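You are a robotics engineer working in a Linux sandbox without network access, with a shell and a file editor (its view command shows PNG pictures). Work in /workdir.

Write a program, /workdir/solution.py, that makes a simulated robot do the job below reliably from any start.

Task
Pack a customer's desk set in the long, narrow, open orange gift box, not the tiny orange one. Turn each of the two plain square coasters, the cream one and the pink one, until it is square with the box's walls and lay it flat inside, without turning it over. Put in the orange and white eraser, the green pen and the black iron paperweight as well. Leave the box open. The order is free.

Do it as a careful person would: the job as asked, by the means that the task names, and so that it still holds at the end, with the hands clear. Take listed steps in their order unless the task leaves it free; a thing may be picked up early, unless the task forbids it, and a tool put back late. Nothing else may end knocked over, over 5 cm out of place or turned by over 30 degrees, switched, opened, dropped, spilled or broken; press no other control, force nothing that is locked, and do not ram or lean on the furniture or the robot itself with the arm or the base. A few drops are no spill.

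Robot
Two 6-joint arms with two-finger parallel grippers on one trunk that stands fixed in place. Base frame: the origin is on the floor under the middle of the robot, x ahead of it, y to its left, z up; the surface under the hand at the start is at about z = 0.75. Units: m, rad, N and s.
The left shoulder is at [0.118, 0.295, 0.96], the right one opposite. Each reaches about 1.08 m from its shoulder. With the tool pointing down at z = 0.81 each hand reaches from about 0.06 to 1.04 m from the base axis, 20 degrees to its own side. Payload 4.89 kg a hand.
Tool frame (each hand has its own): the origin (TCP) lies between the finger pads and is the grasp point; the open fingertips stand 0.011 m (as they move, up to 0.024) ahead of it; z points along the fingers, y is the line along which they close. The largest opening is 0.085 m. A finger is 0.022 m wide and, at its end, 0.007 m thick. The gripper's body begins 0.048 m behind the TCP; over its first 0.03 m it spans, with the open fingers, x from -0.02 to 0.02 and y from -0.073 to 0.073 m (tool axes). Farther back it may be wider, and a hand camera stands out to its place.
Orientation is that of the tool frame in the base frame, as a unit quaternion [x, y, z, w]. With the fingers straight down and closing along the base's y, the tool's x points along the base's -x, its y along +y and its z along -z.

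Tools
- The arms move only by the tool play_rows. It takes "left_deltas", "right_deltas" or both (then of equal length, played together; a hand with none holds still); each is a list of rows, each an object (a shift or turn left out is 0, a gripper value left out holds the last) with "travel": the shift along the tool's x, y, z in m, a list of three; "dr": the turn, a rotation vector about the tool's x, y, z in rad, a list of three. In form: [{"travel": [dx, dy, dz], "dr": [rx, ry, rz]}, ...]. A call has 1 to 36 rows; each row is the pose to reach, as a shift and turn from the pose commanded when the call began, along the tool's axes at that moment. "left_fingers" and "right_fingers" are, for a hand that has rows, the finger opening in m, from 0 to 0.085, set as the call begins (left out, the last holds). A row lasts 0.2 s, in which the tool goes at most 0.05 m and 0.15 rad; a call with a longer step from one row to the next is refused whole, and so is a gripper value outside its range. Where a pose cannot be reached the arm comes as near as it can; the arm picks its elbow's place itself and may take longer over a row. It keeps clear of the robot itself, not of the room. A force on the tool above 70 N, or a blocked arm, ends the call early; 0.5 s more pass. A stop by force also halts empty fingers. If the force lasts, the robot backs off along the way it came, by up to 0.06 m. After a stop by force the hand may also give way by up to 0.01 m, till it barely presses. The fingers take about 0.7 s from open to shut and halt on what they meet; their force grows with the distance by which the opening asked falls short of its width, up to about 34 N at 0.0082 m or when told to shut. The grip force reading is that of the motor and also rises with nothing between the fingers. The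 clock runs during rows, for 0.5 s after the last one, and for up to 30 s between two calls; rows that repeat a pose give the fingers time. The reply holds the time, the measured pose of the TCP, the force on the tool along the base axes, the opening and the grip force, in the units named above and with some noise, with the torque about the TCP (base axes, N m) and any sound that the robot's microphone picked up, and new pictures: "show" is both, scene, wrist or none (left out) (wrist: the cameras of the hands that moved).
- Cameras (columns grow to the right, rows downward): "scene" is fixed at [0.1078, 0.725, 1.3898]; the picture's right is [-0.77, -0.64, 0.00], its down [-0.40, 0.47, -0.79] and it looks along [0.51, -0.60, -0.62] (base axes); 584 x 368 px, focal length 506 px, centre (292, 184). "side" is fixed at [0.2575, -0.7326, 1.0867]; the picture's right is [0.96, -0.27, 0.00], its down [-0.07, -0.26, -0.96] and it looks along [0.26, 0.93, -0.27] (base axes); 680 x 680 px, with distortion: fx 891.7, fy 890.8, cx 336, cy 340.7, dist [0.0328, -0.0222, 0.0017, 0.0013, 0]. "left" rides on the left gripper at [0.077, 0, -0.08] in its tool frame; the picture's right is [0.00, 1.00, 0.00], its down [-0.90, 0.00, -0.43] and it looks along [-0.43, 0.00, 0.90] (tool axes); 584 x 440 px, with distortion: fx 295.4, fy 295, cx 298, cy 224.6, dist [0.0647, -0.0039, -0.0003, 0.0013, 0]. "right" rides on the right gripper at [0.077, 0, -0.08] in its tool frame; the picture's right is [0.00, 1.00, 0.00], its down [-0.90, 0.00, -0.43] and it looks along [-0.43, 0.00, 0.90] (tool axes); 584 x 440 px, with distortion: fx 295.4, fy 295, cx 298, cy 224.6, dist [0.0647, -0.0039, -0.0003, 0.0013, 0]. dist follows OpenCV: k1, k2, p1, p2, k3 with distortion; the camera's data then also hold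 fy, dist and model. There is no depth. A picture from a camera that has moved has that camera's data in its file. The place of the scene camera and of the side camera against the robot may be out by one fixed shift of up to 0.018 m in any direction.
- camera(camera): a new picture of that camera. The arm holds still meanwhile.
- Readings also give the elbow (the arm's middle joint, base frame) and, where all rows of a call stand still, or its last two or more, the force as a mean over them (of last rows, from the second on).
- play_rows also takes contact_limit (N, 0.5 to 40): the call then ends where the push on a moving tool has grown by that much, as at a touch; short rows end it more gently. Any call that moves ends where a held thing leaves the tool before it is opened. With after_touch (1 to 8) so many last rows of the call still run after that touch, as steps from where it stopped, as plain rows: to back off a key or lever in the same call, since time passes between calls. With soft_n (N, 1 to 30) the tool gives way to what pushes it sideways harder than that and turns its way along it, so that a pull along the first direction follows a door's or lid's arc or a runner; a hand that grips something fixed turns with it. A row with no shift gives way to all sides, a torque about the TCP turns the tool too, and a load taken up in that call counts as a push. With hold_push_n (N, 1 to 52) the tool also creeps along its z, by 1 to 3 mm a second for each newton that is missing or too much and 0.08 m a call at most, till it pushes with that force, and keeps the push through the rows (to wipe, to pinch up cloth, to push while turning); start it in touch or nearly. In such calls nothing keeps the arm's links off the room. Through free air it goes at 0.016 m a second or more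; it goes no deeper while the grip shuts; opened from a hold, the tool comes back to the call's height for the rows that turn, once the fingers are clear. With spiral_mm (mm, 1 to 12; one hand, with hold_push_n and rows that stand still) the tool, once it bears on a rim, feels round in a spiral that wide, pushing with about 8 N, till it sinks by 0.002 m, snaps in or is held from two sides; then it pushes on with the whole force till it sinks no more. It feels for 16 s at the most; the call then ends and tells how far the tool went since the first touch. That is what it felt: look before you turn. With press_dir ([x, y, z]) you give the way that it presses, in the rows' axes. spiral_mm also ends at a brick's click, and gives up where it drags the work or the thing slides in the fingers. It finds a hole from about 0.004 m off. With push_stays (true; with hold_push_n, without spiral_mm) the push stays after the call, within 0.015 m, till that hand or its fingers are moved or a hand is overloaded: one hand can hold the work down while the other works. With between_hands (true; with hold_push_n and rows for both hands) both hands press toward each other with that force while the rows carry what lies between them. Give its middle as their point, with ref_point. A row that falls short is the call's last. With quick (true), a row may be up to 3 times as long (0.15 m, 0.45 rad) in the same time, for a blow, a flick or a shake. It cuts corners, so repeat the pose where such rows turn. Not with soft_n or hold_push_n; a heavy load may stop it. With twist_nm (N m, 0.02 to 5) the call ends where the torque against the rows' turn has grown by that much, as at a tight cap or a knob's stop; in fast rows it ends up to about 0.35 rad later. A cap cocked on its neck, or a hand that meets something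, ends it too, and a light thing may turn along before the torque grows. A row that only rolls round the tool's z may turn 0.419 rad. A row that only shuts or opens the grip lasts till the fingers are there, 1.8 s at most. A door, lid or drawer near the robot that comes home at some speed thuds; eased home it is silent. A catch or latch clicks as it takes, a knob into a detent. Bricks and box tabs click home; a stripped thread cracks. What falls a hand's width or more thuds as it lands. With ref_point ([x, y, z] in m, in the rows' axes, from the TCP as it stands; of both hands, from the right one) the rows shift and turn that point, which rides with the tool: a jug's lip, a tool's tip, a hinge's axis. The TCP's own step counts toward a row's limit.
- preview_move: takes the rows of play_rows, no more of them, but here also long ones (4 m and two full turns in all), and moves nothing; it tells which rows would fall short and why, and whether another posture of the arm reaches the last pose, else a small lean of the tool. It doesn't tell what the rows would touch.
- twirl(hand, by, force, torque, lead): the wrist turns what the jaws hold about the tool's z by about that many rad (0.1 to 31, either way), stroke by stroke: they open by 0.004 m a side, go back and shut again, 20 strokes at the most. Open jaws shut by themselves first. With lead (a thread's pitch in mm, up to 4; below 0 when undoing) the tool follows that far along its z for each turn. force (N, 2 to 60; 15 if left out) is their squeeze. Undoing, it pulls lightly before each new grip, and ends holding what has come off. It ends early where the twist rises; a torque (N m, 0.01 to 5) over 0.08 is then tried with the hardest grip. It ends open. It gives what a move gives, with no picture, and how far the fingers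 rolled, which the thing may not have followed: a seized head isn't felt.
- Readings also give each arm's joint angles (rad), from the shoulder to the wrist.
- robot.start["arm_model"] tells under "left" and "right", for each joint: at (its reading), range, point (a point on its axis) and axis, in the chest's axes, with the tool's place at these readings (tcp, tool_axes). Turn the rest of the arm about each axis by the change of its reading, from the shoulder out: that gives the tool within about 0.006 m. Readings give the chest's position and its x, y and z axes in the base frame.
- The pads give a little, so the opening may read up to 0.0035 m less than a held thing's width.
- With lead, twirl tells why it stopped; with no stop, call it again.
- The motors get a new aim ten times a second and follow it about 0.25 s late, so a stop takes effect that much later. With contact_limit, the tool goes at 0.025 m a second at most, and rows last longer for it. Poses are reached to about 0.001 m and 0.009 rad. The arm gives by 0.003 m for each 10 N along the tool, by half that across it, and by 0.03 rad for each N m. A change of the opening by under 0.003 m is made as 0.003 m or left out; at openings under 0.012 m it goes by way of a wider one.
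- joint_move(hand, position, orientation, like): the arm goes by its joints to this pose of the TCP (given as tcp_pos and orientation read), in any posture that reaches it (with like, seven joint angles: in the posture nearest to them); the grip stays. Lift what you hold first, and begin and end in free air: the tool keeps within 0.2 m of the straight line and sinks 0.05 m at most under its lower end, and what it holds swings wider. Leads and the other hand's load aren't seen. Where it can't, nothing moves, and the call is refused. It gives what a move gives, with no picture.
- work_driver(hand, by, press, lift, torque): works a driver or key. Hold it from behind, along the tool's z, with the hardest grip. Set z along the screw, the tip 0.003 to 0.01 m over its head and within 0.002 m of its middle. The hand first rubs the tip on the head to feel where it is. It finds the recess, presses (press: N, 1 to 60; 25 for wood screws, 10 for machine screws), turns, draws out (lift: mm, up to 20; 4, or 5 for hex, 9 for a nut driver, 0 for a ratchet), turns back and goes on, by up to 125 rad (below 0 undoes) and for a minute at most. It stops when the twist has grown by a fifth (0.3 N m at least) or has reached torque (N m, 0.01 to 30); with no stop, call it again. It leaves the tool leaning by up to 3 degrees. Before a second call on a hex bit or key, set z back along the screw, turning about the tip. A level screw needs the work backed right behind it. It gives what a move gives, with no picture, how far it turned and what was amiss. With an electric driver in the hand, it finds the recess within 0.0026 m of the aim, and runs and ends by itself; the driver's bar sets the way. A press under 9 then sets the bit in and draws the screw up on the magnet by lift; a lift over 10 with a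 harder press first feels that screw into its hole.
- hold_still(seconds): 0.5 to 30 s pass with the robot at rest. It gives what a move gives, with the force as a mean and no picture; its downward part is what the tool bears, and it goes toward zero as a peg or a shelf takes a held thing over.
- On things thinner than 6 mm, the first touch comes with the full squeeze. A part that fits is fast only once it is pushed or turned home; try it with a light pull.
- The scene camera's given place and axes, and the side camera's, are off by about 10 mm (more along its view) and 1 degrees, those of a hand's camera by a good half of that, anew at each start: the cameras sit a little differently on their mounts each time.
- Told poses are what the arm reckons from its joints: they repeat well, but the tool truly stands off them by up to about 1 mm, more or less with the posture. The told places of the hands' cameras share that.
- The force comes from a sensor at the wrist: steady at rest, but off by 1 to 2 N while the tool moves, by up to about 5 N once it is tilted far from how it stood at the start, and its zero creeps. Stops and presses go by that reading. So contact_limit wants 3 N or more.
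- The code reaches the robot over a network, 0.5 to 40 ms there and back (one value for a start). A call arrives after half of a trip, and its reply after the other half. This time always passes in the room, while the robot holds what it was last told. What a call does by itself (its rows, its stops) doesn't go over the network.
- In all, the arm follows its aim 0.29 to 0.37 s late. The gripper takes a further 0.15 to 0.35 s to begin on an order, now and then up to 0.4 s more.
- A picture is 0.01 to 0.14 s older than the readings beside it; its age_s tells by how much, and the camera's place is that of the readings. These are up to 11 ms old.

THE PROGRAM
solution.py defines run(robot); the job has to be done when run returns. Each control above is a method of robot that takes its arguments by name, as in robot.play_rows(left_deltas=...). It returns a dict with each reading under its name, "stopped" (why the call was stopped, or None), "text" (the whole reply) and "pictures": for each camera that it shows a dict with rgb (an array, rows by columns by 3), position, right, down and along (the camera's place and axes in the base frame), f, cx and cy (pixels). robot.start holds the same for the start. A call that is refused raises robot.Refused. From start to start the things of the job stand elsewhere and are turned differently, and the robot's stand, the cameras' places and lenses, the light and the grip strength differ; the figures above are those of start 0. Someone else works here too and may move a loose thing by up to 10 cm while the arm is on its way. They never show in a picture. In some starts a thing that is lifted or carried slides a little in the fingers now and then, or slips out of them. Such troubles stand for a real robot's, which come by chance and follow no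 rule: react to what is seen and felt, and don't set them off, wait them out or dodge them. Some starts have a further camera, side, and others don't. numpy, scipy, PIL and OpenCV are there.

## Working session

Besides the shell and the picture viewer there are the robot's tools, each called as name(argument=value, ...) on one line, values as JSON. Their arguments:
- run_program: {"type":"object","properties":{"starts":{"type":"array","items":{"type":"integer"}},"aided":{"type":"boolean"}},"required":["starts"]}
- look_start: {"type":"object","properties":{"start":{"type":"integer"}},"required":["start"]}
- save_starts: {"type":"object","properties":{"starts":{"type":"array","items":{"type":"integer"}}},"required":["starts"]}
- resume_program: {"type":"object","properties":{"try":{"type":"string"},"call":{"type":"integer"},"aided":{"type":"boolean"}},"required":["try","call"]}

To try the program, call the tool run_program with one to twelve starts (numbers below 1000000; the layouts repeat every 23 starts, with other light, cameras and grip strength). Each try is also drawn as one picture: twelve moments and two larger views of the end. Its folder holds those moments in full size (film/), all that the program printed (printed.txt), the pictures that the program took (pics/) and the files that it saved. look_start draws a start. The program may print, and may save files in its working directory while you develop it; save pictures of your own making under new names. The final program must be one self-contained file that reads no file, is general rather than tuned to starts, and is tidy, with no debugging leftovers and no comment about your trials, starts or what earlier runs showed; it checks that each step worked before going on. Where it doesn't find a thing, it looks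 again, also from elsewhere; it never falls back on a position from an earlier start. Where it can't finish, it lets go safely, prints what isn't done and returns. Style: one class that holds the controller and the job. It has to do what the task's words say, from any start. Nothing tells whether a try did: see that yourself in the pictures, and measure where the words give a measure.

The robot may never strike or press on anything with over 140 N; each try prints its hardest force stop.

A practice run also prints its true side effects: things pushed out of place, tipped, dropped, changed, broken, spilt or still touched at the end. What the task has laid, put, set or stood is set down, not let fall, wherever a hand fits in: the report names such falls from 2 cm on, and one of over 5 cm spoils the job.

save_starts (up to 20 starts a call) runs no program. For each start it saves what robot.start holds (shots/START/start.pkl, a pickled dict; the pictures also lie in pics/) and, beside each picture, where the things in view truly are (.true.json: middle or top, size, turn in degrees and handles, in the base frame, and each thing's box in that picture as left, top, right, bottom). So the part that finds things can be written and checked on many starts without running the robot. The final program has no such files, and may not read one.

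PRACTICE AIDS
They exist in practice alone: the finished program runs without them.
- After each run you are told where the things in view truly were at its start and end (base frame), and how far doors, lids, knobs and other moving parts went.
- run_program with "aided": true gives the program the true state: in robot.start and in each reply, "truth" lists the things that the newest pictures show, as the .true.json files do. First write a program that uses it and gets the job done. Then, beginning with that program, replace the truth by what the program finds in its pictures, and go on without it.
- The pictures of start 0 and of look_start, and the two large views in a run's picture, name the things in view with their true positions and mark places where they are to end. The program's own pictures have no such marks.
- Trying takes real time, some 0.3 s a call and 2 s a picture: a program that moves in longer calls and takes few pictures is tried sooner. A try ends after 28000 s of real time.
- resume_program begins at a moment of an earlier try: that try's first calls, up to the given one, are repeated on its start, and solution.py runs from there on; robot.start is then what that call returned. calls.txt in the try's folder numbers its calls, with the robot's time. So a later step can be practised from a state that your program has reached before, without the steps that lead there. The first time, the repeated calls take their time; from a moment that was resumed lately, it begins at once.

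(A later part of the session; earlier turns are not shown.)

run_program(starts=[100,101,111], aided=true)

```text
start 100: the program ran to its end; ended at 470 s after 239 calls; force stops 0; side effects: none; picture: runs/024_start100/film.png
truly, at the start (base frame, m): cream pulp coaster middle [0.492, -0.09, 0.751], turned -102.0 degrees; small persimmon gift box top [0.478, -0.294, 0.753], turned -71.0 degrees; pink pulp coaster middle [0.524, 0.107, 0.751], turned -26.0 degrees; pen middle [0.603, 0.182, 0.755], turned 86.0 degrees; eraser middle [0.679, 0.261, 0.756], turned -75.0 degrees; iron paperweight middle [0.814, 0.263, 0.77], turned -136.0 degrees; grass letter envelope pack middle [0.877, 0.417, 1.163], turned -90.0 degrees; scroll letter envelope pack middle [0.877, 0.428, 0.967], turned -90.0 degrees; lozenge letter envelope pack middle [0.877, 0.267, 0.967], turned -90.0 degrees; scroll letter envelope pack middle [0.877, 0.255, 1.162], turned -90.0 degrees; orange trinket box lid middle [0.708, -0.223, 0.857], turned -88.0 degrees; grass greeting card pack middle [0.585, 0.36, 0.753], turned -91.0 degrees; vine greeting card pack middle [0.7, 0.42, 0.753], turned -88.0 degrees; grass letter envelope pack middle [0.879, 0.588, 0.967], turned -90.0 degrees; small persimmon gift box middle [0.478, -0.294, 0.778], turned -71.0 degrees; orange trinket box middle [0.782, -0.22, 0.841], turned -88.0 degrees
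truly, at the end (base frame, m): cream pulp coaster middle [0.462, -0.247, 0.754], turned 19.0 degrees; small persimmon gift box top [0.477, -0.293, 0.753], turned -71.0 degrees; pink pulp coaster middle [0.461, -0.247, 0.756], turned 109.0 degrees; pen middle [0.479, -0.298, 0.761], turned -39.0 degrees; eraser middle [0.464, -0.247, 0.763], turned -27.0 degrees; iron paperweight middle [0.483, -0.355, 0.773], turned 121.0 degrees; small black vine gift box lid middle [0.508, -0.69, 0.787], turned -92.0 degrees; black trinket box lid middle [0.637, -0.682, 0.861], turned -89.0 degrees; small black vine gift box middle [0.508, -0.69, 0.778], turned -92.0 degrees; wave greeting card pack middle [0.482, 0.61, 0.753], turned -90.0 degrees; blossom greeting card pack middle [0.582, 0.65, 0.753], turned -87.0 degrees; large black vine gift box lid middle [0.675, -0.71, 0.795], turned -89.0 degrees; fern greeting card pack middle [0.48, 0.85, 0.753], turned -90.0 degrees; small persimmon gift box lid middle [0.6, -0.48, 0.772], turned 0.0 degrees; black trinket box middle [0.72, -0.68, 0.845], turned -89.0 degrees; large black vine gift box middle [0.675, -0.71, 0.785], turned -89.0 degrees
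truly, parts that move: twelfth counter door turns from 0 (shut) to 100 (open) degrees: 0 at the start, 0 to 0 on the way, 0 at the end; thirteenth counter door turns from 0 (shut) to 100 (open) degrees: 0 at the start, 0 to 0 on the way, 0 at the end
coaster: the coaster is not seen in the hand over the box
The desk set is packed.

start 101: the program ran to its end; ended at 412 s after 213 calls; force stops 0; side effects: none; picture: runs/024_start101/film.png
truly, at the start (base frame, m): cream pulp coaster middle [0.529, -0.127, 0.751], turned 15.0 degrees; small persimmon gift box top [0.549, -0.33, 0.753], turned -119.0 degrees; pink pulp coaster middle [0.591, 0.028, 0.751], turned 120.0 degrees; pen middle [0.773, 0.122, 0.755], turned -170.0 degrees; eraser middle [0.482, 0.359, 0.756], turned 62.0 degrees; iron paperweight middle [0.815, 0.227, 0.77], turned -118.0 degrees; orange trinket box lid middle [0.758, -0.273, 0.857], turned -88.0 degrees; orange trinket box middle [0.832, -0.27, 0.841], turned -88.0 degrees; large persimmon gift box lid middle [0.79, -0.305, 0.794], turned -89.0 degrees; lozenge postcard pack middle [0.929, -0.332, 1.054], turned -90.0 degrees; grass greeting card pack middle [0.635, 0.31, 0.753], turned -91.0 degrees; blossom letter envelope pack middle [0.927, -0.091, 0.967], turned -90.0 degrees; fern letter envelope pack middle [0.926, -0.105, 1.162], turned -90.0 degrees; large persimmon gift box middle [0.79, -0.305, 0.784], turned -89.0 degrees; small persimmon gift box middle [0.549, -0.33, 0.778], turned -119.0 degrees; scroll postcard pack middle [0.929, -0.322, 1.247], turned -90.0 degrees
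truly, at the end (base frame, m): cream pulp coaster middle [0.572, -0.288, 0.754], turned 61.0 degrees; small persimmon gift box top [0.549, -0.33, 0.753], turned -119.0 degrees; pink pulp coaster middle [0.573, -0.287, 0.756], turned 151.0 degrees; pen middle [0.548, -0.333, 0.761], turned 93.0 degrees; eraser middle [0.573, -0.289, 0.763], turned -75.0 degrees; iron paperweight middle [0.509, -0.375, 0.773], turned -175.0 degrees; small black vine gift box lid middle [0.558, -0.74, 0.787], turned -92.0 degrees; black trinket box lid middle [0.687, -0.732, 0.861], turned -89.0 degrees; small black vine gift box middle [0.558, -0.74, 0.778], turned -92.0 degrees; wave greeting card pack middle [0.532, 0.56, 0.753], turned -90.0 degrees; fern greeting card pack middle [0.53, 0.8, 0.753], turned -90.0 degrees; blossom greeting card pack middle [0.632, 0.6, 0.753], turned -87.0 degrees; small persimmon gift box lid middle [0.65, -0.53, 0.772], turned 0.0 degrees
truly, parts that move: twelfth counter door turns from 0 (shut) to 100 (open) degrees: 0 at the start, 0 to 0 on the way, 0 at the end; thirteenth counter door turns from 0 (shut) to 100 (open) degrees: 0 at the start, 0 to 0 on the way, 0 at the end; eleventh counter door turns from 0 (shut) to 100 (open) degrees: 0 at the start, 0 to 0 on the way, 0 at the end
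coaster: the coaster is gone from the fingers
The desk set is packed.

start 111: the program ran to its end; ended at 391 s after 197 calls; force stops 0; side effects: none; picture: runs/024_start111/film.png
truly, at the start (base frame, m): cream pulp coaster middle [0.596, -0.129, 0.751], turned 74.0 degrees; small persimmon gift box top [0.628, -0.324, 0.753], turned -105.0 degrees; pink pulp coaster middle [0.588, 0.036, 0.751], turned -156.0 degrees; pen middle [0.722, 0.158, 0.755], turned -153.0 degrees; eraser middle [0.525, 0.247, 0.756], turned 74.0 degrees; iron paperweight middle [0.821, 0.243, 0.77], turned -173.0 degrees; grass greeting card pack middle [0.685, 0.31, 0.753], turned -91.0 degrees; small persimmon gift box middle [0.628, -0.324, 0.778], turned -105.0 degrees; orange trinket box lid middle [0.808, -0.273, 0.857], turned -88.0 degrees; vine greeting card pack middle [0.8, 0.37, 0.753], turned -88.0 degrees; large persimmon gift box lid middle [0.84, -0.305, 0.794], turned -89.0 degrees; wave greeting card pack middle [0.582, 0.56, 0.753], turned -90.0 degrees; orange trinket box middle [0.882, -0.27, 0.841], turned -88.0 degrees; large persimmon gift box middle [0.84, -0.305, 0.784], turned -89.0 degrees; lozenge letter envelope pack middle [0.977, 0.217, 0.967], turned -90.0 degrees; scroll letter envelope pack middle [0.977, 0.378, 0.967], turned -90.0 degrees
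truly, at the end (base frame, m): cream pulp coaster middle [0.64, -0.278, 0.754], turned 165.0 degrees; small persimmon gift box top [0.628, -0.324, 0.753], turned -105.0 degrees; pink pulp coaster middle [0.64, -0.279, 0.756], turned -105.0 degrees; pen middle [0.626, -0.324, 0.761], turned 107.0 degrees; eraser middle [0.642, -0.277, 0.763], turned -61.0 degrees; iron paperweight middle [0.599, -0.376, 0.773], turned 173.0 degrees; small black vine gift box lid middle [0.608, -0.74, 0.787], turned -92.0 degrees; wave greeting card pack middle [0.582, 0.56, 0.753], turned -90.0 degrees; small black vine gift box middle [0.608, -0.74, 0.778], turned -92.0 degrees; black trinket box lid middle [0.737, -0.732, 0.861], turned -89.0 degrees; fern greeting card pack middle [0.58, 0.8, 0.753], turned -90.0 degrees; blossom greeting card pack middle [0.682, 0.6, 0.753], turned -87.0 degrees
truly, parts that move: twelfth counter door turns from 0 (shut) to 100 (open) degrees: 0 at the start, 0 to 0 on the way, 0 at the end; eleventh counter door turns from 0 (shut) to 100 (open) degrees: 0 at the start, 0 to 0 on the way, 0 at the end
eraser: the eraser is gone from the fingers
pen: the pen is gone from the fingers
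The desk set is packed.
```

```bash
cd /workdir; ls; ls dev; ls runs | tail -30; wc -l dev/p*.py
```

```text
__pycache__
dev
pics
runs
shots
solution.py
start0
base.py
build.sh
cal1.py
close.py
col.py
drop.sh
e1.py
e2.py
e3.py
final.py
kin.py
lay.pkl
lay.py
m0.jpg
m12.jpg
m16.jpg
m20.jpg
m4.jpg
m8.jpg
mo.pkl
mont.py
p1_head.py
p2_vision.py
p3_reach.py
p4_job.py
p4_old.py
p7_resume.py
p8_drop.py
p9_dev.py
res.sh
rv.py
shelf.py
sl.py
sm.py
sol_011.py
sol_023.py
stand.py
summ.py
t1.py
t10.py
t11.py
t2.py
t3.py
t4.py
t5.py
t6.py
t7.py
t8.py
t9.py
tb.py
tb2.py
tile.py
tp.py
tq.py
tr.py
tv.py
v.jpg
v2.jpg
017_start51
017_start52
017_start53
017_start54
017_start55
018_start56
018_start57
018_start59
018_start60
018_start61
018_start63
019_start49
020_start49
021_start47
022_start47
023_start100
023_start101
023_start102
023_start103
023_start104
023_start105
023_start106
023_start107
023_start108
023_start109
023_start110
023_start111
024_start100
024_start101
024_start111
   135 dev/p1_head.py
   346 dev/p2_vision.py
   108 dev/p3_reach.py
   632 dev/p4_job.py
   467 dev/p4_old.py
    11 dev/p7_resume.py
    35 dev/p8_drop.py
    67 dev/p9_dev.py
  1801 total
```

```bash
cd /workdir; cat dev/p1_head.py dev/p2_vision.py
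```

```text
"""Packs two coasters, an eraser, a pen and a paperweight into the long orange gift box.

The coasters are wider than the jaws open.  Each is slid part way over the counter's front edge, taken by
its faces, and lowered into the box far edge first.  The other things are picked from above and set down.
All places come from the hand cameras, which are first calibrated on the printed goods on the counter.

A hand pose is (x, y, z, heading, lean, tilt): with the angles at zero the fingers point down and the camera
faces the robot; lean swings the fingertips forward, tilt to the left.  A place is (x, y, yaw).
"""
import itertools
from types import SimpleNamespace

import cv2
import numpy as np
from scipy.optimize import least_squares
from scipy.spatial.transform import Rotation

TOP = 0.75                      # the counter's top
DEPTH = 0.49                    # from its front edge to the wall
SHELF_OUT, SHELF_UP = 0.058, 0.122      # the wall shelves: how far they stand out, and from what height
FLOOR = 0.003                   # thickness of the box's floor
WALL = 0.004                    # and of its walls
SIZE = {"box": (0.202, 0.110, 0.056), "coaster": (0.090, 0.090, 0.002), "pen": (0.142, 0.010, 0.010),
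        "eraser": (0.062, 0.022, 0.012), "paperweight": (0.056, 0.056, 0.040)}
SIDE = {"left": 1, "right": -1}
UP = np.array([0.0, 0.0, 1.0])
DOWNWARD = np.diag([-1.0, 1.0, -1.0])
rad = np.radians

OPEN = 0.085
MAX_HEADING = rad(105)          # keeps the camera from swinging round toward the stock
EDGE_DEPTH = 0.015              # how far inside the edge a coaster's middle is brought
TURN_RATE = 5.0                 # a pressed coaster only turns while it slides, by this many rad a metre
SCOOP_PITCH = rad(45)
# The width that the fingers hold, and how high over the thing's foot they end.
GRIP = {"paperweight": (0.02, 0.022), "eraser": (0.022, 0.003), "pen": (0.01, 0.0015)}
# Places in the box, and the height over its floor.
SPOT = {"paperweight": (-0.059, 0.013, 0.0, 0.0), "eraser": (0.048, -0.002, rad(44), 0.004),
        "pen": (-0.004, 0.0, rad(32), 0.004)}
# Room left for the boxed stock: from how far behind the edge, to how far left of the gift box, and how high.
STOCK = ((0.22, 0.18, 0.075), (0.245, 0.15, 0.145), (0.0, -0.15, 0.06), (0.15, -0.3, 0.155))
# The points on the counter that each camera is aimed at first: x, y, distance, and heading, lean, tilt in degrees.
SURVEY = {"left": ((0.62, 0.4, 0.36, 0, 0, 0), (0.68, 0.4, 0.27, 55, 15, 0), (0.68, 0.4, 0.27, -55, 0, 0),
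                   (0.7, 0.3, 0.3, 0, 25, 0), (0.6, 0.4, 0.27, 0, -15, -20), (0.52, 0.25, 0.33, 0, 0, 15)),
          "right": ((0.55, -0.25, 0.36, 0, 0, 0), (0.55, 0.0, 0.36, 0, 0, 0), (0.66, 0.05, 0.28, 60, 10, 0),
                    (0.66, 0.0, 0.28, -50, 0, 0), (0.7, 0.05, 0.3, 0, 25, 0), (0.62, 0.0, 0.28, 0, -10, 20))}


# ---------------------------------------------------------------- geometry

def wrap(angle, period=2 * np.pi):
    return (angle + period / 2) % period - period / 2


def level(yaw):
    return np.array([np.cos(yaw), np.sin(yaw), 0.0])


def spin(axis, angle):
    return cv2.Rodrigues(np.asarray(axis, float) * angle)[0]


def put(place, points):
    """Points given in a thing's own axes, for the thing at this place; the third number is left as it is."""
    return np.asarray(points) @ spin(UP, place[2]).T + [place[0], place[1], 0.0]


def own(place, points):
    """The reverse of put."""
    return (np.asarray(points) - [place[0], place[1], 0.0]) @ spin(UP, place[2])


def within(frame, place):
    """A place given in the axes of another one."""
    return put(frame, place) + [0.0, 0.0, frame[2]]


def relative(frame, place):
    """The reverse of within."""
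    return own(frame, place) - [0.0, 0.0, frame[2]]


def apart(a, b):
    return np.hypot(a[0] - b[0], a[1] - b[1])


def covers(name, place, points, margin=0.0):
    """Whether points lie, seen from above, on a thing at this place."""
    return (np.abs(own(place, points)[..., :2]) < np.array(SIZE[name][:2]) / 2 + margin).all(-1)


def axes(pose):
    return spin(UP, pose[3]) @ spin((0, -1, 0), pose[4]) @ spin((1, 0, 0), pose[5]) @ DOWNWARD


def pose_of(position, tool_axes):
    turn = tool_axes @ DOWNWARD
    return np.array([*position, np.arctan2(turn[1, 0], turn[0, 0]), np.arcsin(turn[2, 0]), np.arctan2(*turn[2, 1:])])


def in_tool(pose, points):
    """Points given in the tool's axes, for the hand at this pose."""
    return np.asarray(points) @ axes(pose).T + pose[:3]


def shifted(pose, shift):
    return np.concatenate([pose[:3] + shift, pose[3:]])


def aimed(point, distance, heading=0.0, lean=0.0, tilt=0.0):
    """The hand pose that points at a point from this distance."""
    pose = np.array([*point, heading, lean, tilt])
    return shifted(pose, -distance * axes(pose)[:, 2])


def cuboid(length, width, height):
    return np.array(list(itertools.product((-length / 2, length / 2), (-width / 2, width / 2), (0.0, height))))


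def ribs(name):
    """Points along the long edges of a thing, in its own axes."""
    return np.linspace(*cuboid(*SIZE[name]).reshape(2, 4, 3), 9).reshape(-1, 3)


def between(start, goal, step, turn):
    """Poses from start (left out) to goal, no more than step and turn apart."""
    change = goal - start
    count = int(np.ceil(max(np.linalg.norm(change[:3]) / step, np.abs(change[3:]).sum() / turn, 1)))
    return [start + change * (k + 1) / count for k in range(count)]


def fingertip(opening):
    """How far the fingertips stand ahead of the TCP; they swing on a link as they open."""
    return np.sqrt(0.0575 ** 2 - (opening / 2 - 0.0055) ** 2) - 0.033


# ---------------------------------------------------------------- cameras

def make_view(picture, pose, opening):
    """A hand camera's picture with its colour maps; the camera's place is as told until remount corrects it."""
    smooth = cv2.GaussianBlur(picture["rgb"].astype(np.float32), (0, 0), 0.7)
    log = np.log(smooth + 8)
    lens = np.array([[picture["f"], 0, picture["cx"]], [0, picture.get("fy", picture["f"]), picture["cy"]], [0, 0, 1]])
    told = Rotation.from_matrix(np.column_stack([picture["right"], picture["down"], picture["along"]])).as_matrix()
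    view = SimpleNamespace(rgb=picture["rgb"], lens=lens, dist=np.array(picture.get("dist", np.zeros(5)), float),
                           told=(np.array(picture["position"]), told), pose=pose, opening=opening,
                           red=log[..., 0] - log[..., 1], warm=log[..., 0] - log[..., 2], light=log[..., :2].max(2),
                           glow=(smooth[..., 0] - 1.4 * smooth[..., 1]) / 200)
    return remount(view, np.zeros(6))


def remount(view, mount):
    """Corrects a view by the camera's shift and turn on its mount, and marks what the fingers hide."""
    view.eye = view.told[0] + view.told[1] @ mount[:3]
    view.axes = view.told[1] @ Rotation.from_rotvec(mount[3:]).as_matrix()
    view.clear = np.ones(view.rgb.shape[:2], np.float32)
    half, tip = view.opening / 2, fingertip(view.opening)
    pad = ((-0.014, 0.014), (half - 0.003, half + 0.014), (tip - 0.042, tip + 0.003))
    links = ((-0.023, 0.023), (half - 0.003, half + 0.04), (-0.055, tip - 0.036))
    palm = ((-0.023, 0.023), (0.0, 0.07), (-0.058, -0.036))
    for part, side in itertools.product((pad, links, palm), (1, -1)):
        corners = in_tool(view.pose, np.array(list(itertools.product(*part))) * [1, side, 1])
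        cv2.fillConvexPoly(view.clear, cv2.convexHull(project(view, corners).astype(np.int32)), 0)
    return view


def project(view, points):
    seen = (points - view.eye) @ view.axes
    x, y = (seen[..., k] / np.maximum(seen[..., 2], 1e-3) for k in (0, 1))
    r2 = np.minimum(x * x + y * y, 3.0)
    k1, k2, p1, p2, k3 = view.dist
    gain = 1 + r2 * (k1 + r2 * (k2 + r2 * k3))
    bent = np.stack([x * gain + 2 * p1 * x * y + p2 * (r2 + 2 * x * x),
                     y * gain + 2 * p2 * x * y + p1 * (r2 + 2 * y * y)], -1)
    return bent * view.lens[[0, 1], [0, 1]] + view.lens[:2, 2]


def sample(image, pixels):
    return cv2.remap(image, pixels.astype(np.float32), None, cv2.INTER_LINEAR, borderMode=cv2.BORDER_CONSTANT)


def grid(area, z, cell):
    """Points on a level plane; area is (x from, x to, y from, y to), x grows by column and y by row."""
    x, y = np.meshgrid(np.arange(area[0], area[1], cell), np.arange(area[2], area[3], cell))
    return np.dstack([x, y, np.full_like(x, z)])


def around(place, reach):
    return place[0] - reach, place[0] + reach, place[1] - reach, place[1] + reach


def ramp(value, low, high):
    return np.clip((value - low) / (high - low), 0, 1)


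def calibrate(views, area):
    """The shift and turn of a camera on its mount under which the views agree, and how many matches back it."""
    sift = cv2.SIFT_create(contrastThreshold=0.02, enable_precise_upscale=True)
    height, cell, mount = TOP + 0.005, 0.001, np.zeros(6)
    plane = grid(area, height, cell)

    def features(view):
        pixels = project(remount(view, mount), plane)
        grey = sample(view.rgb, pixels)[..., 1:].mean(2).astype(np.uint8)
        usable = cv2.erode((sample(view.clear, pixels) > 0.99).astype(np.uint8), np.ones((15, 15)))
        keys = {key.pt: key for key in sift.detect(grey, usable) if key.size < 25}
        keys = sorted(keys.values(), key=lambda key: -key.response)[:1200]
        if len(keys) < 10:
            return None
        for key in keys:
            key.angle = 0
        keys, looks = sift.compute(grey, keys)
        points = plane[0, 0] + np.array([[*key.pt, 0] for key in keys]) * cell
        return SimpleNamespace(told=view.told, points=points, looks=looks, rays=(points - view.eye) @ view.axes)

    def matched(a, b, gate):
        unlike = (a.looks ** 2).sum(1)[:, None] + (b.looks ** 2).sum(1) - 2 * a.looks @ b.looks.T
        unlike[np.linalg.norm(a.points[:, None] - b.points, axis=2) > gate] = 600 ** 2
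        best, rows = np.argsort(unlike, 1)[:, :2], np.arange(len(unlike))
        first, second = unlike[rows, best[:, 0]], unlike[rows, best[:, 1]]
        good = (first < 0.5 * second) & (first < 250 ** 2) & (unlike.argmin(0)[best[:, 0]] == rows)
        return (a.told, a.rays[good]), (b.told, b.rays[best[good, 0]])

    def misses(guess, pairs):
        """By how much the two rays of each match pass each other, in half millimetres."""
        turn, result = Rotation.from_rotvec(guess[3:]).as_matrix(), [guess[:3] / 0.01, guess[3:] / 0.02]
        for pair in pairs:
            eyes = [told[0] + told[1] @ guess[:3] for told, _ in pair]
            rays = [rays @ (told[1] @ turn).T for told, rays in pair]
            across = np.cross(*rays)
            result.append(across @ (eyes[0] - eyes[1]) / np.linalg.norm(across, axis=1) / 0.0005)
        return np.concatenate(result)

    for gate in (0.04, 0.012):
        found = [item for item in map(features, views) if item]
        pairs = [matched(a, b, gate) for a, b in itertools.combinations(found, 2)]
        for softness in (6, 1):
            mount = least_squares(misses, mount, loss="cauchy", f_scale=softness, x_scale=0.01, args=(pairs,)).x
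    return mount, int((np.abs(misses(mount, pairs)) < 2).sum())


# ---------------------------------------------------------------- finding things

def front_edge(views):
    """The counter's front edge as (x at y = 0, slope), from views taken above the counter; None if not seen."""
    points = []
    for view in views:
        plane = grid((0.3, view.eye[0] - 0.005, view.eye[1] - 0.25, view.eye[1] + 0.25), TOP, 0.001)[::5]
        if plane.shape[1] < 30:
            continue
        pixels = project(view, plane)
        green = np.log(sample(view.rgb, pixels)[..., 1] + 8.0)
        seen = cv2.erode(sample(view.clear, pixels), np.ones((1, 15))) > 0.99
        rise = cv2.filter2D(green, -1, np.array([[-1, -1, -1, 0, 1, 1, 1]]) / 3) * seen
        for row, column in enumerate(rise.argmax(1)):
            if rise[row, column] > 0.25:
                points.append(plane[row, column, :2])
    if len(points) < 40:
        return None
    x, y = np.array(points).T
    lines = [(x0, slope) for x0 in np.arange(0.3, 0.7, 0.001) for slope in np.arange(-0.15, 0.151, 0.005)]
    x0, slope = max(lines, key=lambda line: (np.abs(x - line[0] - line[1] * y) < 0.002).sum())
    near = np.abs(x - x0 - slope * y) < 0.003
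    return np.polyfit(y[near], x[near], 1)[::-1] if near.sum() >= 40 and np.ptp(y[near]) > 0.25 else None


def wood(view, edge):
    """The counter's warmth of colour and its lightness in this view."""
    pixels = project(view, grid((edge + 0.02, edge + 0.4, view.eye[1] - 0.35, view.eye[1] + 0.35), TOP, 0.006))
    red, warm, light = (sample(image, pixels) for image in (view.red, view.warm, view.light))
    plain = (sample(view.clear, pixels) > 0.99) & (red > -0.02) & (red < 0.5) & (warm > 0.4) & (warm < 1.2)
    return (np.median(warm[plain]), np.median(light[plain])) if plain.sum() > 30 else (0.75, 5.2)


def colour_maps(view, edge):
    """For each pixel, from 0 to 1, how well it fits each colour of the things."""
    warm, light = wood(view, edge)
    blue = view.light - view.warm
    return {"pale": ramp(-view.warm, -warm - 0.5, 0.0) * (warm + 0.5),
            "white": ramp(warm - view.warm, 0.15, 0.3) * ramp(view.light, light - 1.0, light - 0.7),
            "orange": ramp(view.warm - warm, 0.4, 0.75) * ramp(-view.red, -1.1, -0.9),
            "scarlet": ramp(view.red, 0.45, 0.8),
            "green": ramp(-view.red, 0.1, 0.3),
            "dark": ramp(light - view.light, 0.5, 0.9) * ramp(-view.red, -0.6, -0.4),
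            "busy": ramp(np.abs(cv2.GaussianBlur(blue, (0, 0), 1) - cv2.GaussianBlur(blue, (0, 0), 2.5)), 0.015, 0.06),
            "light": view.light - light, "clear": view.clear}


def patch(along, across, round_=False):
    """Points that cover a rectangle, or the disc within it, in a thing's own axes."""
    points = grid((along[0], along[1] + 1e-6, across[0], across[1] + 1e-6), 0.0, 0.001).reshape(-1, 3)
    return points[np.linalg.norm(points, axis=1) <= along[1]] if round_ else points


def frame(length, width, gap, band):
    """The four strips outside a rectangle, or inside it for a gap and band below zero."""
    ends, sides = (sorted([half + gap, half + gap + band]) for half in (length / 2, width / 2))
    end, side = patch(ends, (-0.4 * width, 0.4 * width)), patch((-0.42 * length, 0.42 * length), sides)
    return [end, side, -end, -side]


def coaster_score(mean):
    """A plain square that is paler than what lies round it; one side may touch something as pale."""
    inner, outer, face = frame(0.09, 0.09, -0.002, -0.003), frame(0.09, 0.09, 0.002, 0.003), patch(*[(-0.04, 0.04)] * 2)
    sides = np.sort([ramp(mean("pale", a) - mean("pale", b), 0.02, 0.3) for a, b in zip(inner, outer)], axis=0)
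    sides = 0.15 * sides[0] + 0.65 * sides[1] + 0.1 * (sides[2] + sides[3])
    return sides * ramp(-mean("busy", face), -0.25, -0.08) * ramp(mean("clear", face), 0.85, 0.95)


def box_score(mean):
    """A scarlet rim of the box's size with no more scarlet outside."""
    inner, outer = frame(0.202, 0.11, -0.002, -0.006), frame(0.202, 0.11, 0.006, 0.012)
    return np.mean([mean("scarlet", a) - 0.7 * mean("scarlet", b) for a, b in zip(inner, outer)], axis=0)


def pen_score(mean):
    """A thin green barrel with a black grip in line with it."""
    line, flank = (-0.002, 0.002), patch((-0.06, 0.05), (0.009, 0.013))
    barrel, grip = mean("green", patch((-0.06, 0.02), line)), mean("dark", patch((0.022, 0.053), line))
    flanks = np.vstack([flank, flank * [1, -1, 1]])
    return np.sqrt(np.maximum(barrel * grip, 0)) - mean("green", flanks) - 0.5 * mean("dark", flanks)


def eraser_score(mean):
    """An orange sleeve with a white end."""
    width, beside = (-0.009, 0.009), np.vstack(frame(0.062, 0.022, 0.007, 0.004))
    sleeve, end = mean("orange", patch((-0.028, 0.007), width)), mean("white", patch((0.011, 0.029), width))
    lighter = mean("light", patch((0.011, 0.029), width)) - mean("light", patch((-0.052, -0.034), width))
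    return (np.sqrt(np.maximum(sleeve * end, 0)) - 0.6 * mean("orange", beside) - 0.4 * mean("white", beside)
            - 0.1 * ramp(-lighter, -0.1, 0.1))


def paperweight_score(mean):
    """A black disc."""
    ring = patch(*[(-0.041, 0.041)] * 2, round_=True)
    disc, ring = ring[np.linalg.norm(ring, axis=1) < 0.027], ring[np.linalg.norm(ring, axis=1) > 0.034]
    return mean("dark", disc) - mean("dark", ring) - 2 * (1 - mean("clear", disc))


# For each thing: its score, the height at which to look, its period in yaw, the yaw step and the cell size.
SEARCH = {"coaster": (coaster_score, 0.002, np.pi / 2, rad(5), 0.002),
          "box": (box_score, 0.056, np.pi, rad(6), 0.004),
          "pen": (pen_score, 0.005, 2 * np.pi, rad(4), 0.002),
          "eraser": (eraser_score, 0.009, 2 * np.pi, rad(10), 0.002),
          "paperweight": (paperweight_score, 0.009, 2 * np.pi, 2 * np.pi, 0.002)}


def candidates(view, maps, name, area, base, count):
    """The best places for a thing that stands at the height base, each with its score."""
    score, height, period, step, cell = SEARCH[name]
    plane = grid(area, base + height, cell)
    pixels = project(view, plane)
    clear = sample(view.clear, pixels)
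    flat = {key: sample(image, pixels) * clear for key, image in maps.items()}
    yaws = np.arange(0, period - 1e-6, step)

    def mean(key, points, yaw):
        cells = np.rint(put((0, 0, yaw), points)[:, :2] / cell).astype(int)
        reach = np.abs(cells).max()
        kernel = np.zeros((2 * reach + 1,) * 2, np.float32)
        np.add.at(kernel, (cells[:, 1] + reach, cells[:, 0] + reach), 1 / len(cells))
        return cv2.filter2D(flat[key], -1, kernel, borderType=cv2.BORDER_CONSTANT)

    scores = np.array([score(lambda key, points: mean(key, points, yaw)) for yaw in yaws])
    best, result = scores.max(0), []
    for _ in range(count):
        row, column = np.unravel_index(best.argmax(), best.shape)
        if best[row, column] < 0.4:
            break
        result.append((np.array([*plane[row, column, :2], yaws[scores[:, row, column].argmax()]]), best[row, column]))
        best[np.linalg.norm(plane - plane[row, column], axis=2) < 0.04] = 0
    return result


def fit_outline(view, image, body, place, to_base, reaches, contrast):
    """Moves a convex body until its outline lies where the image drops; gives the place and the share that fits.

    to_base(place, points) takes points of the body to the base frame; reaches are the distances to search by turns.
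    """
    place, swell, share = np.array(place, float), 0.0, 0.0
    for reach in reaches:
        corners = (to_base(place, body) - view.eye) @ view.axes
        ring = body[cv2.convexHull((corners[:, :2] / corners[:, 2:]).astype(np.float32), returnPoints=False)[:, 0]]
        points, ahead = [], []
        for a, b in zip(ring, np.roll(ring, -1, axis=0)):
            count = int(np.linalg.norm(b - a) / 0.003)
            points += [a + (b - a) * (k + 0.5) / count for k in range(count)]
            ahead += [(b - a) / np.linalg.norm(b - a) * 1e-4] * count
        points = np.array(points)
        pixels = project(view, to_base(place, points))
        outward = (project(view, to_base(place, points + ahead)) - pixels) @ [[0, -1], [1, 0]]
        outward /= np.linalg.norm(outward, axis=1, keepdims=True)
        zoom = view.lens[0, 0] / corners[:, 2].mean()
        span = max(3.0, reach * zoom)
        offsets = np.arange(-span - 1.5, span + 1.6, 0.25)
        probes = pixels[:, None] + offsets[:, None] * outward[:, None]
        profile = sample(image, probes)
        drop, offsets = profile[:, :-12] - profile[:, 12:], offsets[6:-6]
        peak = (drop * np.exp(-0.5 * (offsets / span) ** 2)).argmax(1)
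        strength = drop[np.arange(len(drop)), peak]
        weight = np.maximum(drop - 0.6 * strength[:, None], 0) * (np.abs(offsets - offsets[peak, None]) < 3) + 1e-9
        found = (weight * offsets).sum(1) / weight.sum(1)
        usable = (strength > contrast) & (sample(view.clear, probes).min(1) > 0.99)
        scale = np.array([0.001, 0.001, 0.02])
        slopes = [((project(view, to_base(place + nudge, points)) - pixels) * outward).sum(1) for nudge in np.diag(scale)]
        slopes, change = np.column_stack([*slopes, np.ones(len(points))]), np.array([0, 0, 0, swell])
        for tolerance in np.geomspace(span, 0.6, 8):
            trust = usable / (1 + ((found - slopes @ change) / tolerance) ** 2) ** 2
            damping = np.diag([0.02, 0.02, 0.02, 0.1 * len(points)])
            change = np.linalg.solve(slopes.T * trust @ slopes + damping, slopes.T * trust @ found)
        place, swell = place + change[:3] * scale, change[3]
        share = np.mean(usable & (np.abs(found - slopes @ change) < max(1.3, 0.001 * zoom)))
    return place, share


def settle(view, maps, name, place, base, reaches=(0.006, 0.004, 0.003)):
    """A thing's exact place by its outline, and the share of the outline that was seen."""
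    rim = np.array([0.028 * level(a) + z * UP for a in np.arange(0, 2 * np.pi, np.pi / 10) for z in (0.001, 0.012)])
    barrel = np.array([(x, *0.005 * (level(a)[:2] + [0, 1])) for a in rad(np.arange(0, 360, 30)) for x in (-0.064, 0.053)])
    image, body, contrast = {"coaster": (-view.warm, cuboid(*SIZE["coaster"]), 0.06),
                             "box": (view.glow, cuboid(*SIZE["box"]), 0.08),
                             "pen": (np.maximum(maps["green"], maps["dark"]), barrel, 0.3),
                             "eraser": (np.maximum(maps["orange"], maps["white"]), cuboid(*SIZE["eraser"]), 0.3),
                             "paperweight": (maps["dark"], rim, 0.3)}[name]
    return fit_outline(view, image, body, place, lambda at, points: put(at, points) + base * UP, reaches, contrast)


def find(view, edge, name, area, base):
    """The things of this name within the area, best first, as (place, quality from 0 to 1)."""
    maps, result = colour_maps(view, edge), []
    for place, score in candidates(view, maps, name, area, base, 4):
        if name == "box":
            place, _ = settle(view, maps, name, place, base, (0.02, 0.01))
        place, share = settle(view, maps, name, place, base)
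        if all(apart(place, other) > 0.02 for other, _ in result):
            result.append((place, score * share))
    return sorted(result, key=lambda item: -item[1])


def coaster_contrast(view, place):
    """How clearly a coaster, part hidden, shows at this place: by one edge of each of its two pairs."""
    def coolness(strip):
        pixels = project(view, put(place, strip)[None] + (TOP + 0.002) * UP)
        seen = sample(view.clear, pixels) > 0.99
        return -np.median(sample(view.warm, pixels)[seen]) if seen.sum() > 20 else np.nan

    sides = [coolness(a) - coolness(b) for a, b in zip(frame(0.09, 0.09, -0.003, -0.004), frame(0.09, 0.09, 0.003, 0.004))]
    return np.nan_to_num(sides).reshape(2, 2).max(0).min()


def leaning_coaster(view, edge, box, near, flat):
    """The rough place of a pale sheet near a point that is none of the coasters seen flat; None if there is none."""
    shown, cell, sheets = view.clear.copy(), 0.002, []
    for place in flat:
        outline = project(view, put(place, cuboid(0.098, 0.098, 0.006)) + TOP * UP)
        cv2.fillConvexPoly(shown, cv2.convexHull(outline.astype(np.int32)), 0)
    plane = grid(around(near, 0.16), TOP + SIZE["box"][2] / 2, cell)
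    pixels, limit = project(view, plane), wood(view, edge)[0] + np.where(covers("box", box, plane), 0.25, -0.17)
    pale = (sample(view.warm, pixels) < limit) & (sample(shown, pixels) > 0.99)
    pale = cv2.morphologyEx(pale.astype(np.uint8), cv2.MORPH_OPEN, np.ones((5, 5)))
    for contour in cv2.findContours(pale, cv2.RETR_EXTERNAL, cv2.CHAIN_APPROX_SIMPLE)[0]:
        middle, sides, angle = cv2.minAreaRect(contour)
        place = np.array([*(plane[0, 0, :2] + np.array(middle) * cell), rad(angle)])
        if cv2.contourArea(contour) * cell ** 2 > 0.002 and 0.07 < max(sides) * cell < 0.125 and apart(place, near) < 0.09:
            sheets.append(place)
    return min(sheets, key=lambda place: apart(place, near), default=None)


def free_room(view, front, area, name=None, place=None):
    """A function that tells how far points are from whatever lies on the counter, bar the thing named at its place."""
    cell, maps = 0.002, colour_maps(view, front[0])
    plane = grid(area, TOP + 0.003, cell)
    pixels = project(view, plane)
    taken = np.max([sample(maps[key], pixels) for key in ("white", "orange", "scarlet", "green", "dark")], 0) > 0.5
    taken = (taken | (sample(view.clear, pixels) < 0.99)) & (own(front, plane)[..., 0] > 0.004)
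    if name:
        taken &= ~covers(name, place, plane, 0.004)
    taken = cv2.morphologyEx(taken.astype(np.uint8), cv2.MORPH_CLOSE, np.ones((5, 5)))
    taken = cv2.morphologyEx(taken, cv2.MORPH_OPEN, np.ones((3, 3)))
    room = (cv2.distanceTransform(1 - taken, cv2.DIST_L2, 5) - cv2.distanceTransform(taken, cv2.DIST_L2, 5)) * cell
    return lambda points: sample(room, (points[..., :2] - plane[0, 0, :2]) / cell)
```

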